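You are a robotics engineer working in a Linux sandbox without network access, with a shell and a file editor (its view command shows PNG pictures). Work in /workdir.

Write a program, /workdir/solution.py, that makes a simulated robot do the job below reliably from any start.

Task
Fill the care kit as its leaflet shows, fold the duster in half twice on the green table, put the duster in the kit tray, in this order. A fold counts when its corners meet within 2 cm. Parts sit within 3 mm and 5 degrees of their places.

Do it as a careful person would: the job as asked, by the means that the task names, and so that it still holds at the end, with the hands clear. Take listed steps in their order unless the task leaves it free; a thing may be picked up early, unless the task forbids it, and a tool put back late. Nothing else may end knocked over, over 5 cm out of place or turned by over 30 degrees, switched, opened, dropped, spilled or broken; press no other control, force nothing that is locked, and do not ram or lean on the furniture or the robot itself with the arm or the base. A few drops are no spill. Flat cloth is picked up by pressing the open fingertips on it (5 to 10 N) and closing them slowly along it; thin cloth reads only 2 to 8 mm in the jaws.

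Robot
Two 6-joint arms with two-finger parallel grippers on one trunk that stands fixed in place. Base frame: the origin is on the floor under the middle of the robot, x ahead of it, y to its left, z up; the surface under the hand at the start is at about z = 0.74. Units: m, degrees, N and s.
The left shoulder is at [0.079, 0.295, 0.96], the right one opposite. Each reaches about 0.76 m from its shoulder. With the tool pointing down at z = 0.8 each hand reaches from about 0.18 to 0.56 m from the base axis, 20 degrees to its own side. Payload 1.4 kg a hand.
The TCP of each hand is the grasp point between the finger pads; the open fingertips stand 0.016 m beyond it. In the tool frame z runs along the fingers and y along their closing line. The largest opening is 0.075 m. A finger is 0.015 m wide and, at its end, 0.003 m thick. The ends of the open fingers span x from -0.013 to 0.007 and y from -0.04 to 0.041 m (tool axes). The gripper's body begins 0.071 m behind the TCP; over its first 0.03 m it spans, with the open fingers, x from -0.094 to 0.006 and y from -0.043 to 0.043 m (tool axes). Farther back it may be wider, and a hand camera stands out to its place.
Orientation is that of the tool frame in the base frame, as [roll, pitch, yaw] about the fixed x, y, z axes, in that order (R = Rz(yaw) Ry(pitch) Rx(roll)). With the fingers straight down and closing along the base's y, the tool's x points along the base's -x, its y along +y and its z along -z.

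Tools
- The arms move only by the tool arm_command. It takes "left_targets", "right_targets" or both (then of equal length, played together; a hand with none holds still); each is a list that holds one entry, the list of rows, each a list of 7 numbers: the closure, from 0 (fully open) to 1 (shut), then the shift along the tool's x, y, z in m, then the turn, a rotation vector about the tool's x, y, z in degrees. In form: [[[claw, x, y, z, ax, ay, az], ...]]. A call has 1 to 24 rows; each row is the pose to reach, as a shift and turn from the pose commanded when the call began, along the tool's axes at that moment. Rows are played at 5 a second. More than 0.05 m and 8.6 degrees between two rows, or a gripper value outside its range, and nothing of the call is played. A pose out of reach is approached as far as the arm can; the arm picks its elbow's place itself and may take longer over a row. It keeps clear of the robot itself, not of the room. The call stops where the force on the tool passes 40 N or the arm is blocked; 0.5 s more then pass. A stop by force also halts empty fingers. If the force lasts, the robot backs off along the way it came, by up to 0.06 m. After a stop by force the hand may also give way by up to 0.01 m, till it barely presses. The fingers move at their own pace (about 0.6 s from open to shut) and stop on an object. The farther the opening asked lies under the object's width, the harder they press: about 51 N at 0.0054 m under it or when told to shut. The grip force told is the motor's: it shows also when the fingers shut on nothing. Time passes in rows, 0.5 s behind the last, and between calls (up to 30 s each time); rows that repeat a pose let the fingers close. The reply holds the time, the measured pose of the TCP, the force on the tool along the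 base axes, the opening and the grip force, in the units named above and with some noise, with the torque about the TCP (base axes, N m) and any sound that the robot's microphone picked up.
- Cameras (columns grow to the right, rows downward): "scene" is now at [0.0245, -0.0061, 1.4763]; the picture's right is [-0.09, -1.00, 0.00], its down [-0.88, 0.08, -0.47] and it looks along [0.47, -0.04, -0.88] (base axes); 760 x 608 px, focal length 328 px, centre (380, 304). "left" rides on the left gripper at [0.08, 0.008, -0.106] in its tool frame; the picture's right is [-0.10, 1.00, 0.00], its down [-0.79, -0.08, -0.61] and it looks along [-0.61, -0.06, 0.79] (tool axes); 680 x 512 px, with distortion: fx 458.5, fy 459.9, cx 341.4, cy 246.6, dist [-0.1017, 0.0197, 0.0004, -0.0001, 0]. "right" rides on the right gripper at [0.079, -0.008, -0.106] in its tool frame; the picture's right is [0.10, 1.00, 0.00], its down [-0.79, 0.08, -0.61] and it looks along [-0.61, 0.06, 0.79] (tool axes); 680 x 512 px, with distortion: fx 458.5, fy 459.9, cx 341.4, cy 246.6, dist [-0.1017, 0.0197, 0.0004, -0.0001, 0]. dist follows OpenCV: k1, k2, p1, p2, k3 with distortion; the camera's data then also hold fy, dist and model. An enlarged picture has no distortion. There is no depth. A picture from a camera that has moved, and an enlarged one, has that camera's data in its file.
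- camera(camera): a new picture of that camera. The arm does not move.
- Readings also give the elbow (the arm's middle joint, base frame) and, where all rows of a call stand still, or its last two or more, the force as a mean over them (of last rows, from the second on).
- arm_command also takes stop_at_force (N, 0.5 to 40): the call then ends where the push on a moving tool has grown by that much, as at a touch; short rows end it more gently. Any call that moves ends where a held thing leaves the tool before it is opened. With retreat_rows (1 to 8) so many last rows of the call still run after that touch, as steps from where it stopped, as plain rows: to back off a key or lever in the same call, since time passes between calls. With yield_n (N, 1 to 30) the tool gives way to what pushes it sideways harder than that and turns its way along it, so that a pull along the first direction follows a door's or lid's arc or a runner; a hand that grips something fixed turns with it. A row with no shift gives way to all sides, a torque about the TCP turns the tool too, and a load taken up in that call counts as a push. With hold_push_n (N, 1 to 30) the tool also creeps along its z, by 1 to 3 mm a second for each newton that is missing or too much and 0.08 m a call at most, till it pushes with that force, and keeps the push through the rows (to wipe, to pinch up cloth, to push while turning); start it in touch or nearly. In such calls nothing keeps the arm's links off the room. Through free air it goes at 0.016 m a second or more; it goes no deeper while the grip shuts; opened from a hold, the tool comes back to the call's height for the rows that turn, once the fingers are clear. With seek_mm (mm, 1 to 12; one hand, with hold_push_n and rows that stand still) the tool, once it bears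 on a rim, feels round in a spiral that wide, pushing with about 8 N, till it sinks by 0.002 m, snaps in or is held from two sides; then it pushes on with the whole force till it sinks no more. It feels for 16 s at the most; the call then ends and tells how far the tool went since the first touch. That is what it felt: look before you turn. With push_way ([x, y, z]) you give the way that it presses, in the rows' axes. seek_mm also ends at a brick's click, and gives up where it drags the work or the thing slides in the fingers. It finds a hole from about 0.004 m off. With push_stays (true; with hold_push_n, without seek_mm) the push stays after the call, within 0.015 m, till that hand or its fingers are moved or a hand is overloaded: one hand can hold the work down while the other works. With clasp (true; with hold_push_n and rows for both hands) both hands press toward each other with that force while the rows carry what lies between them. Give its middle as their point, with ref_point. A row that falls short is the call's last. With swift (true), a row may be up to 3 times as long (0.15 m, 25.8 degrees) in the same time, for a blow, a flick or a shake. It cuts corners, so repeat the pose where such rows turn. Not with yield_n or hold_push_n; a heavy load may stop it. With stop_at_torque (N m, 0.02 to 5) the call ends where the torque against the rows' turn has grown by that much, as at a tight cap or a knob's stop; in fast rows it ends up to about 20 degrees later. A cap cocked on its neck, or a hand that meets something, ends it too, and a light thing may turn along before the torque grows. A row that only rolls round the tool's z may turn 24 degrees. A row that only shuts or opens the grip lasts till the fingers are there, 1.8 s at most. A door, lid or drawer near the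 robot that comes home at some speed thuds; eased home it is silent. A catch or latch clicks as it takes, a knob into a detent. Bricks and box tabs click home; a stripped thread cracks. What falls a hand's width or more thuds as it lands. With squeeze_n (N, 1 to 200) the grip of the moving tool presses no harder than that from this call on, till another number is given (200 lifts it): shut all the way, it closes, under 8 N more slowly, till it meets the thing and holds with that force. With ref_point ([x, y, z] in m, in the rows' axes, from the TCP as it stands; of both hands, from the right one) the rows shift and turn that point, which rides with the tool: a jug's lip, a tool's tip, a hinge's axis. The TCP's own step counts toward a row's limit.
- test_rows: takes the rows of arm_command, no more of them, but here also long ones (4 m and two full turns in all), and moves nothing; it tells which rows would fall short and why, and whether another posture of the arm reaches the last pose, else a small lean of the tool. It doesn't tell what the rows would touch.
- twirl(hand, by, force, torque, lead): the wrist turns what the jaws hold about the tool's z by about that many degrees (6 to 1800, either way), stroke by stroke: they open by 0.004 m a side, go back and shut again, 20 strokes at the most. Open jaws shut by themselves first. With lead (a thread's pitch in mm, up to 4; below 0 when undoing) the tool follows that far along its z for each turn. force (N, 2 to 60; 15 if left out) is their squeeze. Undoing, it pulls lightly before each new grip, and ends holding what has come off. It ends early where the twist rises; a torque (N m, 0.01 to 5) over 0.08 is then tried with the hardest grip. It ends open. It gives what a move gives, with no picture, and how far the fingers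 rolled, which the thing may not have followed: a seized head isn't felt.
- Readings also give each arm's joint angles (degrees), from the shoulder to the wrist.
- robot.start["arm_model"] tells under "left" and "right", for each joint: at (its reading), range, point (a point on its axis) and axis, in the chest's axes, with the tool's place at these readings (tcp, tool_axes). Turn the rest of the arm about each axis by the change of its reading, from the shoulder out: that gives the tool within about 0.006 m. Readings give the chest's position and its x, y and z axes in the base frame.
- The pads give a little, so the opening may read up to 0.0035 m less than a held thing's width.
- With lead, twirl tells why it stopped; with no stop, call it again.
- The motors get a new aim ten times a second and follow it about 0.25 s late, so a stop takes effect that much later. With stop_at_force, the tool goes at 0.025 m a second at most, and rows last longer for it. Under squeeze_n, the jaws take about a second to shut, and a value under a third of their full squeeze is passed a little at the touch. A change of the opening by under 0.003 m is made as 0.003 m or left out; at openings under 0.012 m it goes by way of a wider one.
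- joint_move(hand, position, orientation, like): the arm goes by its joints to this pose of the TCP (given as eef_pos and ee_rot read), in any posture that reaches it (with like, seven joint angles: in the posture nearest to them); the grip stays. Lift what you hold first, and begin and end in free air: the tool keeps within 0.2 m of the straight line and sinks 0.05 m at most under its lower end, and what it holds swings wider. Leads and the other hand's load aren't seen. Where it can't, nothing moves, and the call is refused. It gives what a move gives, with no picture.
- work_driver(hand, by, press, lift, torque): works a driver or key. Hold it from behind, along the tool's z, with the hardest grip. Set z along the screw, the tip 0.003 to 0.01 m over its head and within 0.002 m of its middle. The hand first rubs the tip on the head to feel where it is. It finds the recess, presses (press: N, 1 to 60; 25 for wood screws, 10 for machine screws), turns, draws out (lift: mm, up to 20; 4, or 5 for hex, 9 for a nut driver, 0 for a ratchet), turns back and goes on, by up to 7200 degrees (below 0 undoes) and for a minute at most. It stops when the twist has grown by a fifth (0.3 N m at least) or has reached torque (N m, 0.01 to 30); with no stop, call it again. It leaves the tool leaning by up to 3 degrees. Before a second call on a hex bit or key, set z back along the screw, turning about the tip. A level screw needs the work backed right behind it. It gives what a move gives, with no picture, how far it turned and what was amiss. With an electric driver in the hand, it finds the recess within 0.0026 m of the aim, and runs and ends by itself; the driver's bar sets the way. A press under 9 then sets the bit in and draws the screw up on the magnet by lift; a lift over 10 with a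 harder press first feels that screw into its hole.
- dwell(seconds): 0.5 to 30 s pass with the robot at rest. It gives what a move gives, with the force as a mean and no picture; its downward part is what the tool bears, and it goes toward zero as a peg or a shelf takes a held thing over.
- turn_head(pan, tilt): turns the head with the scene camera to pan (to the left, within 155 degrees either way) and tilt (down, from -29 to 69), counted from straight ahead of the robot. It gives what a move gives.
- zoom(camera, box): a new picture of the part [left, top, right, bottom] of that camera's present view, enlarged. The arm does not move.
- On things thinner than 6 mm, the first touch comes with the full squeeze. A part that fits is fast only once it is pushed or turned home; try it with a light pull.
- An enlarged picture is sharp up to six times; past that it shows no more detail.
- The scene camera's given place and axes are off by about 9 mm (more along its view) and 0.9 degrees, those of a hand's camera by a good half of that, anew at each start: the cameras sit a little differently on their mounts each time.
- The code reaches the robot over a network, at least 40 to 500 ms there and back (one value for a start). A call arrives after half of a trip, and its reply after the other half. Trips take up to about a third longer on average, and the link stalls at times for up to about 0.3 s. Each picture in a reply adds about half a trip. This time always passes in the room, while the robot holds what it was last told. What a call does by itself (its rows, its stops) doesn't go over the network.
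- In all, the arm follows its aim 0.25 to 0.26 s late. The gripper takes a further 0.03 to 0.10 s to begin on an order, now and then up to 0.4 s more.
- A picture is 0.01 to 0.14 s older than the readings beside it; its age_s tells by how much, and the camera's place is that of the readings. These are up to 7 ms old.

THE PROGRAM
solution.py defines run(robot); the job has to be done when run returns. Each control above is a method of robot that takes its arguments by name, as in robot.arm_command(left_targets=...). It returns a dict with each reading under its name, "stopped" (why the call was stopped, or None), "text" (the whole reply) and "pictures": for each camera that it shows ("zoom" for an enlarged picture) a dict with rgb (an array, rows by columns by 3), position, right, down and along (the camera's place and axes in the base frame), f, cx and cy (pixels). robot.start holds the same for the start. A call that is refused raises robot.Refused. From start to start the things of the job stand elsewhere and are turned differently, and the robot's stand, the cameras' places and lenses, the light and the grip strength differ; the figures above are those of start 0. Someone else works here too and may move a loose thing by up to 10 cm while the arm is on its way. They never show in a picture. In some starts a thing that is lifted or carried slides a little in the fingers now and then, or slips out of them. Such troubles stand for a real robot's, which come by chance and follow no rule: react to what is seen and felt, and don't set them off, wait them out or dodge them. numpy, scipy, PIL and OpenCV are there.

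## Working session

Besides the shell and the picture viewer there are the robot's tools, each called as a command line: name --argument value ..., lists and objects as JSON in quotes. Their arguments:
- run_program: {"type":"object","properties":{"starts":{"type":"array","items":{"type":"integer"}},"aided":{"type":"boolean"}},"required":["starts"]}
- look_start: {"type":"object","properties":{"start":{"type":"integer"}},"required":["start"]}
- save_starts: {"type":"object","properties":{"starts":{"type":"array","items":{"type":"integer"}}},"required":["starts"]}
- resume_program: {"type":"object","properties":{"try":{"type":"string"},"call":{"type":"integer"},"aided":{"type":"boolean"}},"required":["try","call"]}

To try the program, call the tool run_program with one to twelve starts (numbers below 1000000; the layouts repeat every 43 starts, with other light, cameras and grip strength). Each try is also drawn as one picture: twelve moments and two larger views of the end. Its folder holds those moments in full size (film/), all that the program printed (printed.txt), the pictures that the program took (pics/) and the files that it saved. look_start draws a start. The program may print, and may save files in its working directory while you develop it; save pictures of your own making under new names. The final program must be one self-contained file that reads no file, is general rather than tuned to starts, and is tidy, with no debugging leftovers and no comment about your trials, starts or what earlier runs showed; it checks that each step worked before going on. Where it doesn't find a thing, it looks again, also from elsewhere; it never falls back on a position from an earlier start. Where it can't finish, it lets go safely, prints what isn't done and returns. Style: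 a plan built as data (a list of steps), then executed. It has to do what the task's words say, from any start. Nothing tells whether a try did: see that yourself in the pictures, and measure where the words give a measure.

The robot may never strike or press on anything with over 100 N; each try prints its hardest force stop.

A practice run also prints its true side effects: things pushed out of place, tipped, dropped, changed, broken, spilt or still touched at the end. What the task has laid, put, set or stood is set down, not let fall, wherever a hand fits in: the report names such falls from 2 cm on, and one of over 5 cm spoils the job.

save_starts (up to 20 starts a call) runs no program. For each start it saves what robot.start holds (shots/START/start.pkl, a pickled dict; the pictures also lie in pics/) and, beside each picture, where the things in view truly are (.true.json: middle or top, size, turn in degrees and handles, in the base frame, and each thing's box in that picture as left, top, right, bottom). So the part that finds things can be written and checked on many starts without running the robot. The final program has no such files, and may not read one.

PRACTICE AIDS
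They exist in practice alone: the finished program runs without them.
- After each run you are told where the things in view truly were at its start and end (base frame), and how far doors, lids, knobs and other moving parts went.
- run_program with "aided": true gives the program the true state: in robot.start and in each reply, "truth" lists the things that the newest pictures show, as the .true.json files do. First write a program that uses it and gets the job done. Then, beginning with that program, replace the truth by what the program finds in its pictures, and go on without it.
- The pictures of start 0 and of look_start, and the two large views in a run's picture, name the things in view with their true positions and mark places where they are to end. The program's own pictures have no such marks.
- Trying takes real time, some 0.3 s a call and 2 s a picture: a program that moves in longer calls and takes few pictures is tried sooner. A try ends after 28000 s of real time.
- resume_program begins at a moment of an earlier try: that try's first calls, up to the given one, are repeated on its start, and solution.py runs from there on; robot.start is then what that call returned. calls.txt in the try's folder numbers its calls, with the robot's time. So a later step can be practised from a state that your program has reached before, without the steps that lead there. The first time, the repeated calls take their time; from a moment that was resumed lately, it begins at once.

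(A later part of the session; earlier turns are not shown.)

View /workdir/pics/m.png

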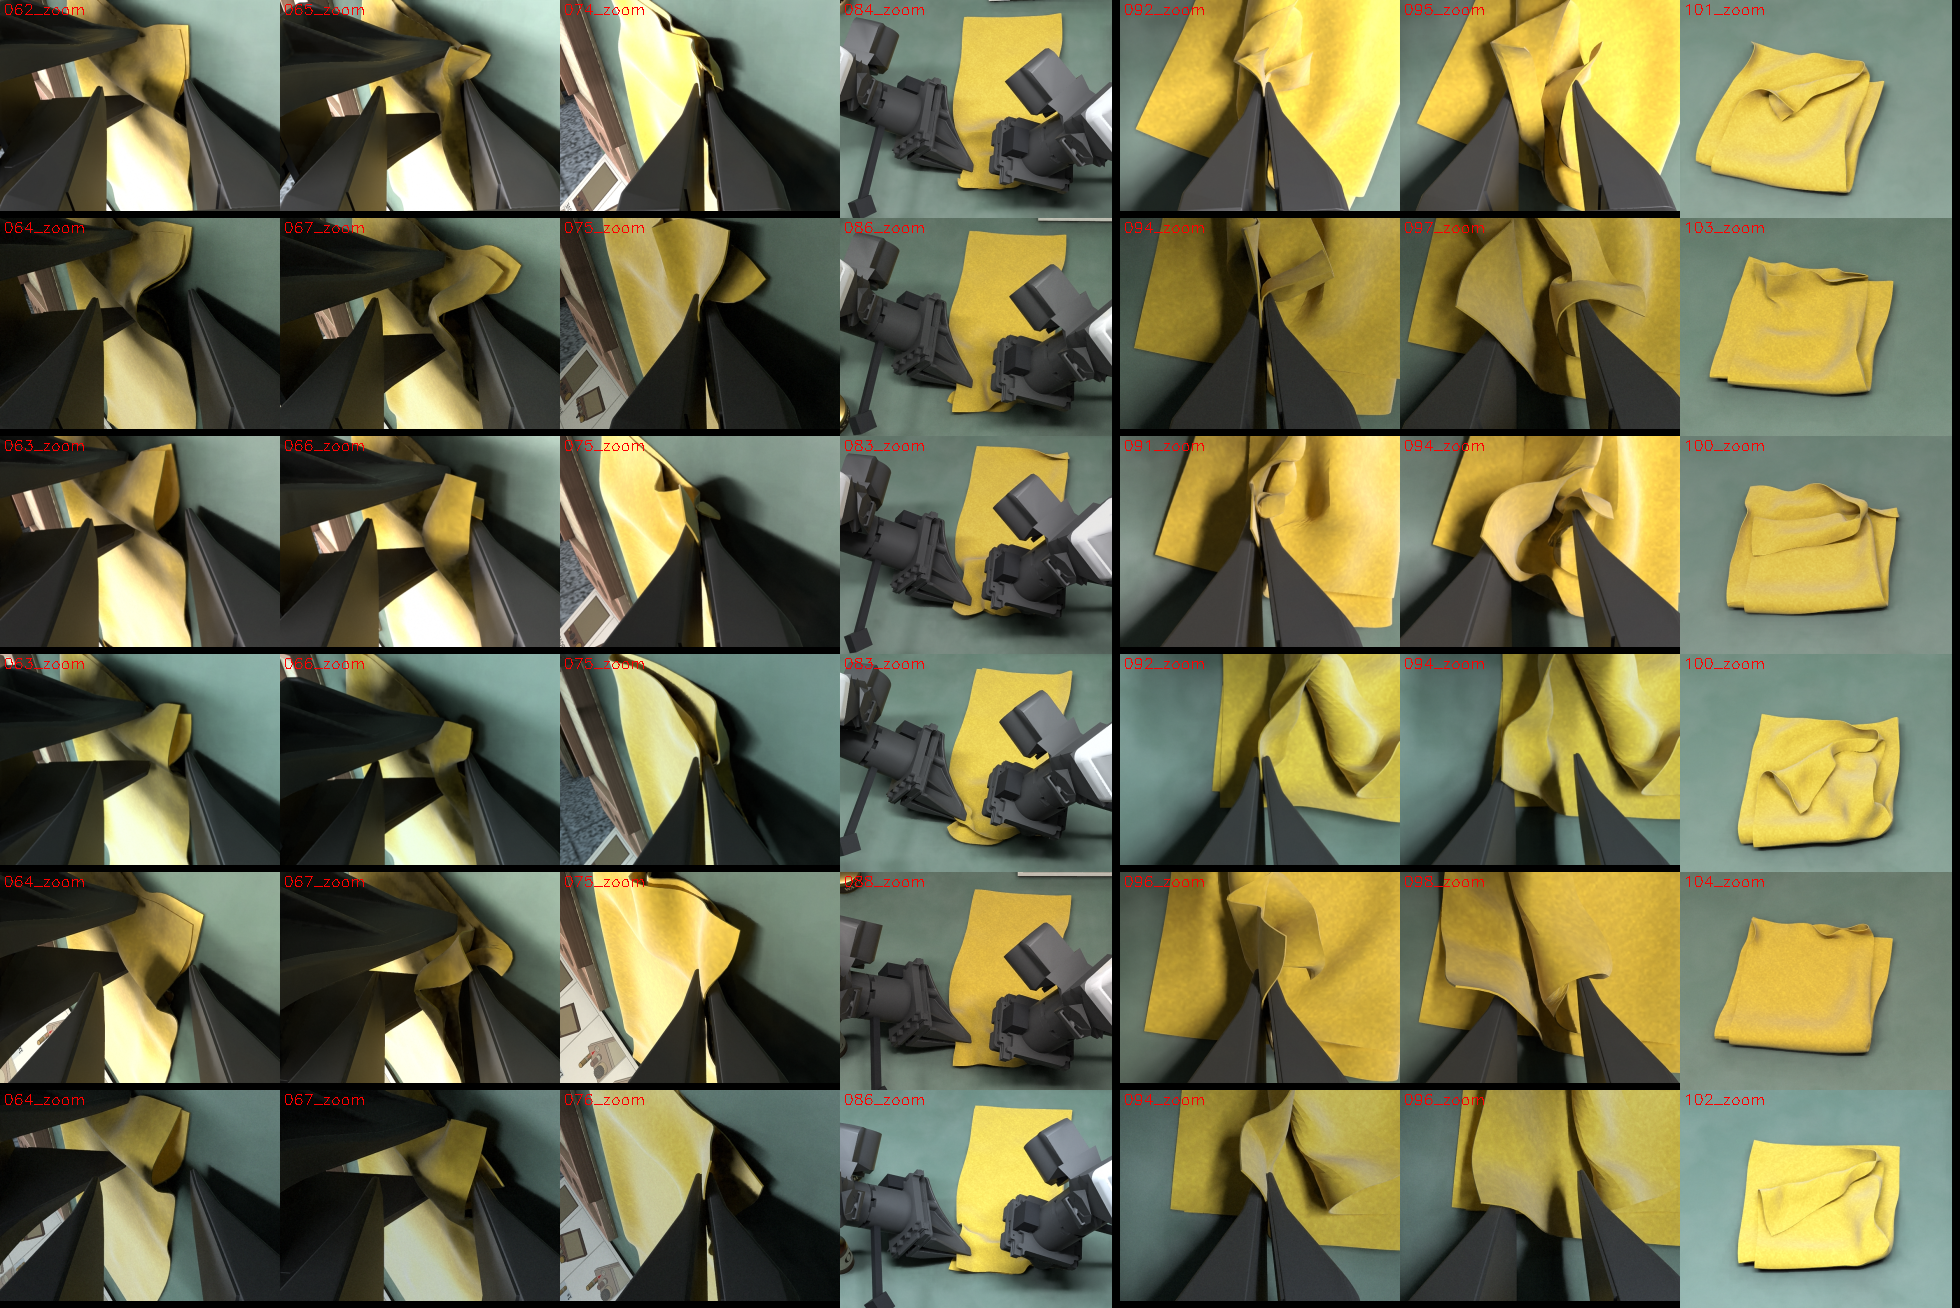

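```bash
cd /workdir; wc -l src/*.py dev/devx.py; cat src/a_head.py src/b_geom.py src/c_view.py
```

```text
    9 src/a_head.py
  116 src/b_geom.py
  121 src/c_view.py
  152 src/d_things.py
  268 src/e_arm.py
   87 src/g_cell.py
   52 dev/devx.py
  805 total
"""Fill the care kit as its leaflet shows, fold the duster twice and lay it in the kit tray."""
import re
from collections import namedtuple

import cv2
import numpy as np
from scipy import ndimage
from scipy.spatial.transform import Rotation

# ---------------------------------------------------------------- geometry

UP = np.array([0.0, 0.0, 1.0])
TABLE_Z = 0.74


def unit(v):
    v = np.asarray(v, float)
    return v / np.maximum(np.linalg.norm(v, axis=-1, keepdims=True), 1e-12)


def norm(v):
    return np.linalg.norm(v, axis=-1)


def at_height(p, z):
    return np.array([p[0], p[1], z])


def flat(v):
    return at_height(v, 0.0)


def bearing(v):
    return np.degrees(np.arctan2(v[1], v[0]))


def turned(rotvec):
    return cv2.Rodrigues(np.asarray(rotvec, float))[0]


def about_z(degrees):
    return turned(UP * np.radians(degrees))


def rotvec_of(matrix):
    return Rotation.from_matrix(matrix).as_rotvec()


def segment(a, b, n):
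    """Points along a straight edge, with their tangents."""
    a, b = np.asarray(a, float), np.asarray(b, float)
    return a + (b - a) * (np.arange(n)[:, None] + 0.5) / n, np.tile(unit(b - a), (n, 1))


def arc(centre, radius, n, start=0.0, end=2 * np.pi, axes=np.eye(3)):
    """Points along a circular edge, with their tangents."""
    a = (start + (np.arange(n) + 0.5) / n * (end - start))[:, None]
    return (centre + radius * (np.cos(a) * axes[0] + np.sin(a) * axes[1]),
            np.cos(a) * axes[1] - np.sin(a) * axes[0])


def joined(edges):
    return np.vstack([e[0] for e in edges]), np.vstack([e[1] for e in edges])


def slopes(function, x, steps):
    """How a function changes along each of the steps, as columns."""
    value = function(x)
    return np.stack([(function(x + step * 1e-3) - value) / 1e-3 for step in steps], 1)


def solve(residuals, x, mean, spread, scale, rounds=4):
    """Robust Gauss-Newton fit of x under a Gaussian prior, given as deviations or as a covariance.

    Returns x and its covariance.
    """
    root = np.diag(spread) if np.ndim(spread) == 1 else np.linalg.cholesky(spread)
    x, firmness = np.array(x, float), np.eye(len(x))
    for _ in range(rounds):
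        r = residuals(x)
        if not len(r):
            break
        jacobian = slopes(residuals, x, root.T)
        weighted = jacobian.T / (scale ** 2 + r ** 2)
        firmness = weighted @ jacobian + np.eye(len(x))
        x -= root @ np.linalg.solve(firmness, weighted @ r + np.linalg.solve(root, x - mean))
    return x, root @ np.linalg.solve(firmness, root.T)


class Pose(namedtuple("Pose", "at axes")):
    """A place and an attitude; the columns of `axes` are the frame's x, y and z."""

    def shifted(self, by):
        return Pose(self.at + by, self.axes)

    def raised_to(self, z):
        return Pose(at_height(self.at, max(z, self.at[2])), self.axes)

    def outward(self, points):
        return self.at + np.asarray(points) @ self.axes.T

    def inward(self, points):
        return (np.asarray(points) - self.at) @ self.axes

    def turned_about(self, point, turn):
        return Pose(point + turn @ (self.at - point), turn @ self.axes)

    def toward(self, other, share):
        return Pose(self.at + (other.at - self.at) * share,
                    self.axes @ turned(rotvec_of(self.axes.T @ other.axes) * share))

    def gap(self, other):
        """The shift and the rotation vector that lead to the other pose, in this one's axes."""
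        return np.r_[self.inward(other.at), rotvec_of(self.axes.T @ other.axes)]


def attitude(heading, lean):
    """The tool pointing down, its tip leaning toward the heading, its closing line level."""
    return about_z(heading) @ turned([0.0, np.radians(180 - lean), 0.0])


def placing(tool_point, at, axes):
    """The pose that brings a point of the tool to a place."""
    return Pose(at - axes @ tool_point, axes)

# ---------------------------------------------------------------- pictures

class View:
    """A picture and its camera. The columns of `axes` are right, down and along.

    `tones` holds log brightness and the log ratios of red and of blue to green, less the colour cast.
    """

    def __init__(self, picture, cast=(0.0, 0.0)):
        self.rgb = np.asarray(picture["rgb"], np.float32)
        self.eye = np.array(picture["position"], float)
        self.axes = Rotation.from_matrix(np.array([picture[k] for k in ("right", "down", "along")]).T).as_matrix()
        self.focal = np.array([picture["f"], picture.get("fy", picture["f"])])
        self.centre = np.array([picture["cx"], picture["cy"]]) - 0.5
        self.lens = np.array(picture.get("dist", (0.0, 0.0)), float)[:2]
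        self.size = np.array(self.rgb.shape[1::-1])
        self.smooth = cv2.GaussianBlur(self.rgb, (0, 0), 0.9)
        red, green, blue = np.log(cv2.GaussianBlur(self.rgb, (0, 0), 1.2) + 8).transpose(2, 0, 1)
        self.tones = np.dstack([green, red - green - cast[0], blue - green - cast[1]]).astype(np.float32)

    def placed(self, eye, axes):
        view = object.__new__(View)
        view.__dict__.update(self.__dict__, eye=eye, axes=axes)
        return view

    def nudged(self, x):
        """The same picture, its camera shifted and turned along its own axes."""
        return self.placed(self.eye + self.axes @ x[:3], self.axes @ turned(x[3:6]))

    def bend(self, n):
        r2 = np.minimum((n * n).sum(-1, keepdims=True), 2.0)
        return 1 + self.lens[0] * r2 + self.lens[1] * r2 * r2

    def project(self, points):
        v = (np.asarray(points) - self.eye) @ self.axes
        n = v[..., :2] / np.maximum(v[..., 2:], 1e-3)
        return n * self.bend(n) * self.focal + self.centre

    def ray(self, pixels):
        n = seen = (np.asarray(pixels, float) - self.centre) / self.focal
        for _ in range(6):
            n = seen / self.bend(n)
        return np.concatenate([n, np.ones_like(n[..., :1])], -1) @ self.axes.T

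    def on_plane(self, pixels, z):
        ray = self.ray(pixels)
        return self.eye + ray * (z - self.eye[2]) / np.minimum(ray[..., 2:], -1e-3)

    def shows(self, pixels, margin=2):
        return ((pixels >= margin) & (pixels < self.size - 1 - margin)).all(-1)

    def pixels_per_mm(self, point):
        return self.focal[0] * 1e-3 / ((point - self.eye) @ self.axes[:, 2])

    def normals(self, points, tangents):
        """Where edge points appear, and the direction across the edge there."""
        pixels = self.project(points)
        along = unit(self.project(points + tangents * 1e-4) - pixels)
        return pixels, np.stack([-along[:, 1], along[:, 0]], 1)


def sample(image, pixels):
    """The image's values at a two-dimensional array of pixels."""
    pixels = np.clip(pixels, -1, 4000).astype(np.float32)
    parts = [cv2.remap(image, pixels[i:i + 30000], None, cv2.INTER_LINEAR, borderMode=cv2.BORDER_REPLICATE)
             for i in range(0, len(pixels), 30000)]
    return np.concatenate(parts).reshape(*pixels.shape[:2], -1)


def largest_patch(mask):
    count, labels, stats, _ = cv2.connectedComponentsWithStats(mask.astype(np.uint8))
    return labels == 1 + stats[1:, cv2.CC_STAT_AREA].argmax() if count > 1 else np.zeros(mask.shape, bool)


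def border(mask):
    """The pixels round a mask's largest patch, in order."""
    contours = cv2.findContours(mask.astype(np.uint8), cv2.RETR_EXTERNAL, cv2.CHAIN_APPROX_NONE)[0]
    return max(contours, key=cv2.contourArea)[:, 0].astype(float) if contours else np.zeros((0, 2))


Edges = namedtuple("Edges", "index pixels normals")


def find_edges(view, points, tangents, reach, image=None, free=None):
    """For each point of a model edge, the strongest edge in the picture within `reach` pixels across it."""
    image = view.smooth if image is None else image
    pixels, normals = view.normals(points, tangents)
    offsets = np.arange(-reach - 0.5, reach + 0.6, 0.5)
    profile = sample(image, pixels[:, None] + normals[:, None] * offsets[:, None])
    slope = norm(profile[:, 2:] - profile[:, :-2])
    peak = np.clip(slope.argmax(1), 1, slope.shape[1] - 2)
    before, top, after = (slope[np.arange(len(peak)), peak + k] for k in (-1, 0, 1))
    offset = offsets[peak + 1] + 0.25 * (before - after) / np.minimum(before - 2 * top + after, -1e-6)
    good = (top >= before) & (top >= after) & (top > 1.5) & view.shows(pixels, reach + 1)
    if free is not None:
        good &= sample(free, pixels[:, None])[:, 0, 0] > 0.5
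    return Edges(np.flatnonzero(good), (pixels + normals * offset[:, None])[good], normals[good])


def misfit(view, points, edges):
    """How many pixels the model's points lie off the edges found for them."""
    return ((view.project(points[edges.index]) - edges.pixels) * edges.normals).sum(1)


def best_shift(view, points, tangents, reach, image=None, free=None):
    """The shift in pixels that lays a model's edges best on the picture's."""
    image = view.smooth if image is None else image
    pixels, normals = view.normals(points, tangents)
    step = max(1.5, reach / 25)
    image = cv2.GaussianBlur(image, (0, 0), step / 1.5)
    steps = np.arange(-reach, reach + 0.1, step)
    shifts = np.stack(np.meshgrid(steps, steps), -1).reshape(-1, 1, 2)
    at = pixels + shifts
    across = norm(sample(image, at + normals * step) - sample(image, at - normals * step))
    along = norm(sample(image, at + normals[:, ::-1] * (step, -step)) - sample(image, at - normals[:, ::-1] * (step, -step)))
    worth = (across - along) / (across + along + 12) * view.shows(at)
    if free is not None:
        worth *= sample(free, at)[..., 0]
    return shifts[worth.sum(1).argmax(), 0]
```

```bash
cd /workdir; cat src/d_things.py src/e_arm.py
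```

```text
# ---------------------------------------------------------------- table and duster

TABLE_SIZE = np.array([0.616, 0.897])
TABLE_TONE = np.array([-0.12, -0.12])
DUSTER_SIDE = 0.323
DUSTER_Z = TABLE_Z + 0.001


def colour_cast(view):
    """The camera's colour cast, judged by the green table top."""
    pixels = np.stack(np.meshgrid(*(np.arange(0, n, 4) for n in view.size)), -1)
    level, red, blue = view.tones[::4, ::4].transpose(2, 0, 1)
    spot = view.on_plane(pixels, TABLE_Z)
    table = ((np.abs(spot[..., 0] - 0.53) < 0.3) & (np.abs(spot[..., 1]) < 0.55) & (level > 4.2)
             & (np.abs(red + blue + 0.26) < 0.09) & (np.abs(red - blue - 0.03) < 0.25))
    if table.sum() < 50:
        return np.zeros(2)
    return np.array([np.median(red[table]), np.median(blue[table])]) - TABLE_TONE


def greenness(view):
    """About 1 on the green table, lit or in shadow, and 0 on everything else."""
    red, blue = view.tones[..., 1], view.tones[..., 2]
    return np.clip((-red - blue - 0.09) / 0.1, 0, 1) * np.clip((0.22 - red + blue) / 0.1, 0, 1)


def yellowness(view):
    """About 1 on the yellow duster and 0 on the table, the tray and the robot."""
    red, blue = view.tones[..., 1], view.tones[..., 2]
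    return np.clip((-blue - 0.27) / 0.14, 0, 1) * np.clip((-red - blue - 0.27) / 0.1, 0, 1)


def table_corners(place):
    signs = np.array([[-1, 1], [-1, -1], [1, -1], [1, 1]])
    corners = np.c_[signs * TABLE_SIZE / 2, np.zeros(4)] @ about_z(np.degrees(place[2])).T
    return corners + (place[0], place[1], TABLE_Z)


def table_edges(place, near_side=True):
    c = table_corners(place)
    return joined([segment(c[i], c[(i + 1) % 4], 80) for i in range(0 if near_side else 1, 4)])


def find_table(view):
    """The table's middle and turn, roughly, or None."""
    cell, best = 0.005, (0.25, None)
    inner, outer = (np.round((TABLE_SIZE + grown) / cell / 2).astype(int) * 2 for grown in (0.0, 0.06))
    band = np.pad(np.pad(np.zeros(inner - 12), 6, constant_values=1), 6, constant_values=-1).astype(np.float32)
    grid = np.stack(np.meshgrid(np.arange(-0.1, 1.3, cell), np.arange(-0.9, 0.9, cell), [TABLE_Z], indexing="ij"), -1)[:, :, 0]
    for turn in range(-20, 21, 2):
        spots = grid @ about_z(turn).T
        score = cv2.matchTemplate(sample(greenness(view), view.project(spots))[..., 0], band, cv2.TM_CCORR)
        score /= (band > 0).sum()
        if score.max() > best[0]:
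            row, column = np.array(np.unravel_index(score.argmax(), score.shape)) + outer // 2
            best = score.max(), np.r_[spots[row, column, :2], np.radians(turn)]
    return best[1]


def fit_table(wide, close, place):
    """Lays the table's rim on its pictures. Returns the table's place and the scene camera's mounting error.

    The robot's stand may hide the near side, so that side counts only at the end, and only where it agrees.
    """
    mean = np.r_[np.zeros(6), place]
    sigma = np.r_[0.005, 0.005, 0.009, [0.009] * 3, 0.1, 0.1, 0.1]
    x, green = mean, {id(view): greenness(view) for view in [wide] + close}
    for views, reach, near_side in (([wide], 9, False), ([wide], 4, False), (close, 6, False), (close, 3, False),
                                    (close, 5, True), (close, 3, True)):
        points, tangents = table_edges(x[6:], near_side)
        seen = []
        for view in views:
            edges = find_edges(view.nudged(x), points, tangents, reach, green[id(view)] * 100)
            sides = edges.pixels[:, None] + edges.normals[:, None] * np.array([-7, -4, 4, 7])[:, None]
            across = sample(green[id(view)], sides)[..., 0] if len(sides) else np.zeros((0, 4))
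            clean = (across[:, :2].min(1) > 0.7) & (across[:, 2:].max(1) < 0.4)
            seen.append((view, Edges(*(part[clean] for part in edges))))

        def residuals(x):
            points = table_edges(x[6:], near_side)[0]
            return np.concatenate([misfit(view.nudged(x), points, edges) for view, edges in seen])

        x = solve(residuals, x, mean, sigma, reach / 3)[0]
    return x[6:], x[:6], int((np.abs(residuals(x)) < 1).sum())


def duster_rim(view, z=DUSTER_Z):
    """The duster's outline on the table, anticlockwise with a point every 4 mm, or None."""
    mask = cv2.morphologyEx((yellowness(view) > 0.5).astype(np.uint8), cv2.MORPH_OPEN, np.ones((3, 3)))
    pixels = border(mask)
    if len(pixels) < 100:
        return None
    points = ndimage.gaussian_filter1d(view.on_plane(pixels, z), 2, axis=0, mode="wrap")
    way = np.r_[0, np.cumsum(norm(np.diff(points, axis=0)))]
    points = np.stack([np.interp(np.arange(0, way[-1], 0.004), way, c) for c in points.T], 1)
    tangents = unit(np.roll(points, -1, 0) - np.roll(points, 1, 0))
    edges = find_edges(view, points, tangents, 3)
    points[edges.index] = view.on_plane(edges.pixels, z)
    return points, tangents



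def duster_corners(rim):
    """The four corners on an outline: near left, near right, far right, far left."""
    points = rim[0]
    turn = (cv2.minAreaRect((points[:, :2] * 1000).astype(np.float32))[2] + 45) % 90 - 45
    corners = []
    for way in (135, 225, 315, 45):
        tip = (points @ about_z(turn + way)[:, 0]).argmax()
        sides = [points[(tip + sign * np.arange(2, 7)) % len(points), :2] for sign in (-1, 1)]
        normals = np.array([np.linalg.svd(side - side.mean(0))[2][1] for side in sides])
        offsets = [normal @ (side.mean(0) - points[tip, :2]) for normal, side in zip(normals, sides)]
        step = np.linalg.lstsq(normals, offsets, rcond=0.3)[0]
        corners.append(points[tip] + np.r_[step, 0.0] * (norm(step) < 0.006))
    return np.array(corners)


def fingertip_pixels(view, expected):
    """Where the two dark fingertips end in a picture that has the duster behind them, or None."""
    level, tips = view.smooth.max(2), []
    for column, row in expected.astype(int):
        left, top = max(column - 110, 0), max(row - 110, 0)
        window = level[top:row + 130, left:column + 110]
        dark, light = np.percentile(window, 3), np.median(window[:40])
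        rows, columns = np.nonzero(largest_patch(window < (2 * dark + light) / 3))
        if light < 1.7 * dark or len(rows) < 500 or rows.min() < 5:
            return None
        tips.append([left + columns[rows <= rows.min() + 4].mean(), top + rows.min() - 1.0])
    return np.array(tips)


def contrast(view):
    """The picture as colour more than brightness, so that shadows count for little."""
    return view.tones * np.float32([25, 150, 150])


def fit_edges(view, prior, edges, free, least=40):
    """The nudge that lays known edges on a picture and its covariance, or None if too few of them match."""
    colours = contrast(view)
    wander = view.focal[0] * np.sqrt(np.trace(prior[3:, 3:]) + np.trace(prior[:3, :3]) / 0.3 ** 2)
    x = np.zeros(6)
    if wander > 15:
        shift = best_shift(view, *edges, min(3 * wander, 90), colours, free)
        x[3:5] = shift[::-1] * (1, -1) / view.focal
    for reach in [r for r in (20, 13, 9) if r < 2 * wander] + [6, 4, 3]:
        found = find_edges(view.nudged(x), *edges, reach, colours if reach > 4 else None, free)
        x, spread = solve(lambda x: misfit(view.nudged(x), edges[0], found), x, np.zeros(6), prior, reach / 3)
    matching = (np.abs(misfit(view.nudged(x), edges[0], found)) < 1.2).sum()
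    if matching < max(least, 0.6 * len(found.index)):
        return None
    return x, np.linalg.inv((np.linalg.inv(spread) + 7 * np.linalg.inv(prior)) / 8)


# ---------------------------------------------------------------- the arms

WIDEST = 0.075
WRIST = np.array([-0.044, 0.0, -0.1663])
UPPER_ARM, FOREARM, WRIST_LINK, SHOULDER_OUT = 0.264, 0.2522, 0.074, 0.02
FINGERTIP = np.array([0.003, 0.0, 0.016])
TIP_CORNERS = np.array([[0.005, -0.0392, 0.016], [0.005, 0.0392, 0.016]])
# A finger's sections from its tip back: z, thickness, and x of its two edges.
FINGER = np.array([[0.016, 0.0035, -0.003, 0.006], [0.011, 0.0045, -0.008, 0.006],
                   [-0.010, 0.0085, -0.022, 0.006], [-0.054, 0.025, -0.052, 0.006], [-0.071, 0.027, -0.066, 0.006]])

# What the readings leave out, and how large each part of it may be.
JOINTS, SAG, BASE_SHIFT, BASE_TURN, LINKS, MOUNT = (slice(a, b) for a, b in
                                                    ((0, 6), (6, 9), (9, 12), (12, 15), (15, 18), (18, 24)))
BIAS_SPREAD = np.r_[0.012, 0.025, 0.025, 0.045, 0.035, 0.035, 0.035, 0.06, 0.1,
                    0.014, 0.01, 0.005, 0.007, 0.014, 0.007, [0.002] * 3, [0.004] * 3, [0.007] * 3]
PLAY = np.diag(np.r_[[0.0006] * 3, [0.002] * 3] ** 2)


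def finger_points(opening, side):
    """Points all over one finger, in the tool frame."""
    z = np.r_[np.arange(0.016, -0.02, -0.004), np.arange(-0.02, -0.072, -0.0085)]
    thick, back, front = (np.interp(-z, -FINGER[:, 0], column) for column in FINGER.T[1:])
    return np.vstack([np.c_[back + (front - back) * a, side * (opening / 2 + thick * b), z]
                      for a in np.linspace(0, 1, 6) for b in (0, 1)])


def box_points(low, high, pitch=0.012):
    return np.stack(np.meshgrid(*(np.linspace(a, b, 2 + int((b - a) / pitch)) for a, b in zip(low, high))), -1).reshape(-1, 3)


class Arm:
    """One arm. Its readings are some degrees off, so it learns their bias from what its camera sees."""

    def __init__(self, name, start):
        self.name, self.side = name, 1 if name == "left" else -1
        self.base = np.array([0.06, 0.3 * self.side, 0.96])
        self.bias, self.doubt = np.zeros(len(BIAS_SPREAD)), np.diag(BIAS_SPREAD ** 2)
        self.opening = WIDEST
        self.update(start)

    def update(self, reply):
        angles = reply[self.name + "_ee_rot"]
        self.reading = Pose(np.array(reply[self.name + "_eef_pos"], float),
                            Rotation.from_euler("xyz", angles, degrees=True).as_matrix())
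        self.width, self.squeeze = reply[self.name + "_gripper_width"], reply[self.name + "_grasp_force"]
        self.force = np.array(reply[self.name + "_ft_force"], float)

    def skeleton(self, reading):
        """Shoulder, elbow, the two wrist joints, and the axis that the arm bends about."""
        wrist = reading.outward(WRIST)
        ahead = unit(flat(wrist - self.base))
        across = np.cross(UP, ahead)
        pitch = wrist - WRIST_LINK * unit(reading.axes[:, 2] - across * (reading.axes[:, 2] @ across))
        shoulder = self.base + SHOULDER_OUT * ahead
        span, line = norm(pitch - shoulder), unit(pitch - shoulder)
        along = (span ** 2 + UPPER_ARM ** 2 - FOREARM ** 2) / (2 * span)
        elbow = shoulder + line * along + np.cross(line, across) * np.sqrt(max(UPPER_ARM ** 2 - along ** 2, 0.0))
        return shoulder, elbow, pitch, wrist, across

    def true(self, reading, bias=None):
        """Where the tool is when it reads so."""
        bias = self.bias if bias is None else bias
        *chain, across = self.skeleton(reading)
        links = unit(np.diff(chain, axis=0))
        axes = UP, across, across, across, np.cross(across, links[2]), reading.axes[:, 2]
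        weight = reading.outward([-0.03, 0.0, -0.11])
        turns = bias[JOINTS].copy()
        turns[1:4] += bias[SAG] * ((weight - chain[:3]) @ np.cross(across, UP))
        pose = reading.shifted(bias[LINKS] @ links)
        for point, axis, turn in reversed(list(zip([self.base, *chain, chain[3]], axes, turns))):
            pose = pose.turned_about(point, turned(axis * turn))
        return pose.turned_about(self.base, turned(bias[BASE_TURN])).shifted(bias[BASE_SHIFT])

    def aim(self, pose):
        """What the tool has to read to be at a pose."""
        reading = pose
        for _ in range(3):
            got = self.true(reading)
            reading = Pose(reading.at + pose.at - got.at, pose.axes @ got.axes.T @ reading.axes)
        return reading

    @property
    def pose(self):
        return self.true(self.reading)

    def leeway(self, pose):
        """How far a pose is inside the arm's limits, a degree of a joint counting as 2 mm. Below 0 it is outside."""
        reading = self.aim(pose)
        shoulder, elbow, pitch, wrist, across = self.skeleton(reading)
        link, forearm, span = unit(wrist - pitch), unit(pitch - elbow), norm(pitch - shoulder)
        bend = np.degrees(np.arctan2(np.cross(forearm, link) @ across, forearm @ link))
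        roll = np.degrees(np.arccos(np.clip(reading.axes[:, 0] @ np.cross(across, link), -1, 1)))
        return min(UPPER_ARM + FOREARM - span, span - 0.13, norm(flat(wrist - self.base)) - 0.09,
                   0.002 * (88 - abs(bend - 13.8)), 0.002 * (118 - roll))

    def reaches(self, pose, spare=0.01):
        return self.leeway(pose) > spare

    def drawn_in(self, pose):
        """The pose, moved toward the arm's base as far as its reach requires."""
        inward = unit(flat(self.base - pose.at))
        nearer = (pose.shifted(inward * way) for way in np.arange(0, 0.2, 0.004))
        return next((p for p in nearer if self.reaches(p)), pose)

    def heading_to(self, point):
        return bearing(point - self.base)

    def camera(self, view, bias):
        """Where the camera was that took a picture at the present reading."""
        tool = self.true(self.reading, bias)
        axes = tool.axes @ turned(bias[MOUNT][3:]) @ self.reading.axes.T @ view.axes
        return Pose(tool.outward(self.reading.inward(view.eye) + bias[MOUNT][:3]), axes)

    def free_of_hand(self, view):
        """1 where the picture shows the room, 0 where it may show the hand itself."""
        free, pose = np.ones(view.size[::-1], np.float32), self.pose
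        shapes = [finger_points(self.width, side) for side in (-1, 1)]
        for shape in shapes + [box_points((-0.09, -0.068, -0.085), (0.008, 0.068, -0.062))]:
            hull = cv2.convexHull(np.round(view.project(pose.outward(shape))).astype(np.int32))
            cv2.fillConvexPoly(free, hull, 0.0)
            cv2.polylines(free, [hull], True, 0.0, int(6 * view.pixels_per_mm(pose.at)))
        return free

    def learn_tips(self, view, pixels):
        """Takes in where the corners of the open fingertips appear in a picture."""
        def residuals(bias):
            corners = self.true(self.reading, bias).outward(TIP_CORNERS)
            return (view.placed(*self.camera(view, bias)).project(corners) - pixels).ravel()

        for scale in (40.0, 8.0):
            bias = solve(residuals, self.bias, self.bias, self.doubt, scale, 8)[0]
        self.bias, self.doubt = solve(residuals, bias, self.bias, self.doubt, 1.5)

    def learn(self, view, fit):
        """Takes in a picture of known things and returns it in its true place, or None if they don't match.

        `fit` gets the picture where it should be and the covariance of that; it returns a nudge and its covariance.
        """
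        expected = self.camera(view, self.bias)
        slope = slopes(lambda bias: expected.gap(self.camera(view, bias)), self.bias, np.eye(len(self.bias)) * 0.01) / 0.01
        prior = slope @ self.doubt @ slope.T + PLAY
        view = view.placed(*expected)
        found = fit(view, prior)
        if found is None or found[0] @ np.linalg.solve(prior, found[0]) > 60:
            return None
        gain = self.doubt @ slope.T @ np.linalg.inv(prior)
        self.bias = self.bias + gain @ found[0]
        self.doubt = self.doubt - gain @ (prior - found[1]) @ gain.T
        return view.nudged(found[0])


# ---------------------------------------------------------------- moving and looking

ROWS_A_CALL = 24
TRAVEL_Z = 0.88


def row_count(start, end, step, degrees):
    gap = start.gap(end)
    return int(max(norm(gap[:3]) / step, np.degrees(norm(gap[3:])) / degrees)) + 1


class Trouble(Exception):
    """Something that the job needs has not worked."""


class Body:
    """The robot's controls, in true poses."""

    def __init__(self, robot):
        self.robot = robot
        self.left, self.right = self.arms = Arm("left", robot.start), Arm("right", robot.start)
        self.stopped = None

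    def call(self, control, **arguments):
        reply = getattr(self.robot, control)(**arguments)
        for arm in self.arms:
            arm.update(reply)
        self.stopped = reply["stopped"]
        return reply["text"]

    def picture(self, camera, box=None):
        if box is None:
            return self.robot.camera(camera=camera)["pictures"][camera]
        return self.robot.zoom(camera=camera, box=[int(v) for v in box])["pictures"]["zoom"]

    def play(self, rows, limp=False, **options):
        """Plays, for each arm, rows of (reading, opening). Returns whether they ran to their end.

        A limp load may seem to leave the jaws while it shifts in them; then the rows go on.
        """
        while any(rows.values()):
            limits = (0.1, 18) if options.get("swift") else (0.045, 8)
            lead_in = max(row_count(arm.reading, steps[0][0], *limits) for arm, steps in rows.items())
            targets = {}
            for arm, steps in rows.items():
                steps[:1] = [(arm.reading.toward(steps[0][0], (i + 1) / lead_in), steps[0][1]) for i in range(lead_in)]
                gaps = [(arm.reading.gap(reading), opening) for reading, opening in steps[:ROWS_A_CALL]]
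                targets[arm.name + "_targets"] = [[[float(1 - opening / WIDEST), *gap[:3].tolist(), *np.degrees(gap[3:]).tolist()]
                                                   for gap, opening in gaps]]
            last = re.search(r"stopped in row (\d+)", self.call("arm_command", **targets, **options))
            played = max(int(last[1]), 1) if last else ROWS_A_CALL
            for arm, steps in rows.items():
                arm.opening = steps[:played][-1][1]
                del steps[:played]
            if self.stopped and not (limp and "left the tool" in self.stopped):
                return False
        return True

    def rows_through(self, paths, step, degrees=6.5, before=None):
        """Rows that take each arm through its poses in straight lines, the arms in step with each other."""
        rows = before or {arm: [] for arm in paths}
        for poses in zip(*paths.values()):
            legs = {arm: (rows[arm][-1][0] if rows[arm] else arm.reading, arm.aim(pose)) for arm, pose in zip(paths, poses)}
            count = max(row_count(a, b, step, degrees) for a, b in legs.values())
            for arm, (a, b) in legs.items():
                rows[arm] += [(a.toward(b, (i + 1) / count), arm.opening) for i in range(count)]
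        return rows

    def move(self, paths, step=0.03, **options):
        return self.play(self.rows_through(paths, step), **options)

    def settle(self, poses, within=0.001, tries=3):
        """Corrects what the soft joints have left of a move."""
        for _ in range(tries):
            gaps = {arm: arm.pose.gap(pose) for arm, pose in poses.items()}
            off = {arm: [poses[arm]] for arm, gap in gaps.items() if norm(gap[:3]) + 0.06 * norm(gap[3:]) > within}
            if not off or not self.move(off, step=0.01):
                return

    def grip(self, arms, opening, rows=1, **options):
        steps = {arm: [(arm.reading, w) for w in np.linspace(arm.opening, opening, rows + 1)[1:]] for arm in arms}
        return self.play(steps, **options)

    def travel(self, arm, pose, height=TRAVEL_Z):
        """Goes up, over everything on the table, and down to a pose. The wrist never rolls round by its back."""
        start, end = arm.pose.raised_to(height), pose.raised_to(height)
        ring = min(0.25, *(norm(flat(p.at - arm.base)) for p in (start, end)))
        swings = [arm.heading_to(p.at) for p in (start, end)]
        rolls = [(bearing(np.cross(p.axes[:, 1], UP)) - swing + 180) % 360 - 180 for p, swing in zip((start, end), swings)]
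        upright = [Pose(p.at, about_z(-swing - roll) @ p.axes) for p, swing, roll in zip((start, end), swings, rolls)]
        path = []
        for share in np.linspace(0, 1, 5):
            at, axes = upright[0].toward(upright[1], share)
            at = at + unit(flat(at - arm.base)) * max(0.0, ring - norm(flat(at - arm.base)))
            path.append(arm.drawn_in(Pose(at, about_z(arm.heading_to(at) + np.interp(share, (0, 1), rolls)) @ axes)))
        rows = self.rows_through({arm: path[:1] * 2}, 0.04)
        rows = self.rows_through({arm: path[1:] + path[-1:]}, 0.08, 15, rows)
        if not self.play(self.rows_through({arm: [pose]}, 0.03, before=rows), swift=True):
            raise Trouble(f"the {arm.name} arm was stopped on its way: {self.stopped}")

    def park(self, arm):
        """Takes an arm aside, out of the head's view of the table."""
        pose = Pose(arm.base + (0.07, 0.26 * arm.side, 0.02), attitude(75 * arm.side, 0))
        if norm(arm.pose.at - pose.at) > 0.05:
            self.travel(arm, pose)


def leaning(arm, tool_point, at, turn=0.0, least=0, most=56):
    """The least leaning pose within reach that brings a point of the tool to a place, or None."""
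    for lean in range(least, most + 1, 2):
        pose = placing(tool_point, at, attitude(arm.heading_to(at) + turn, lean))
        if arm.reaches(pose):
            return pose
    return None
```

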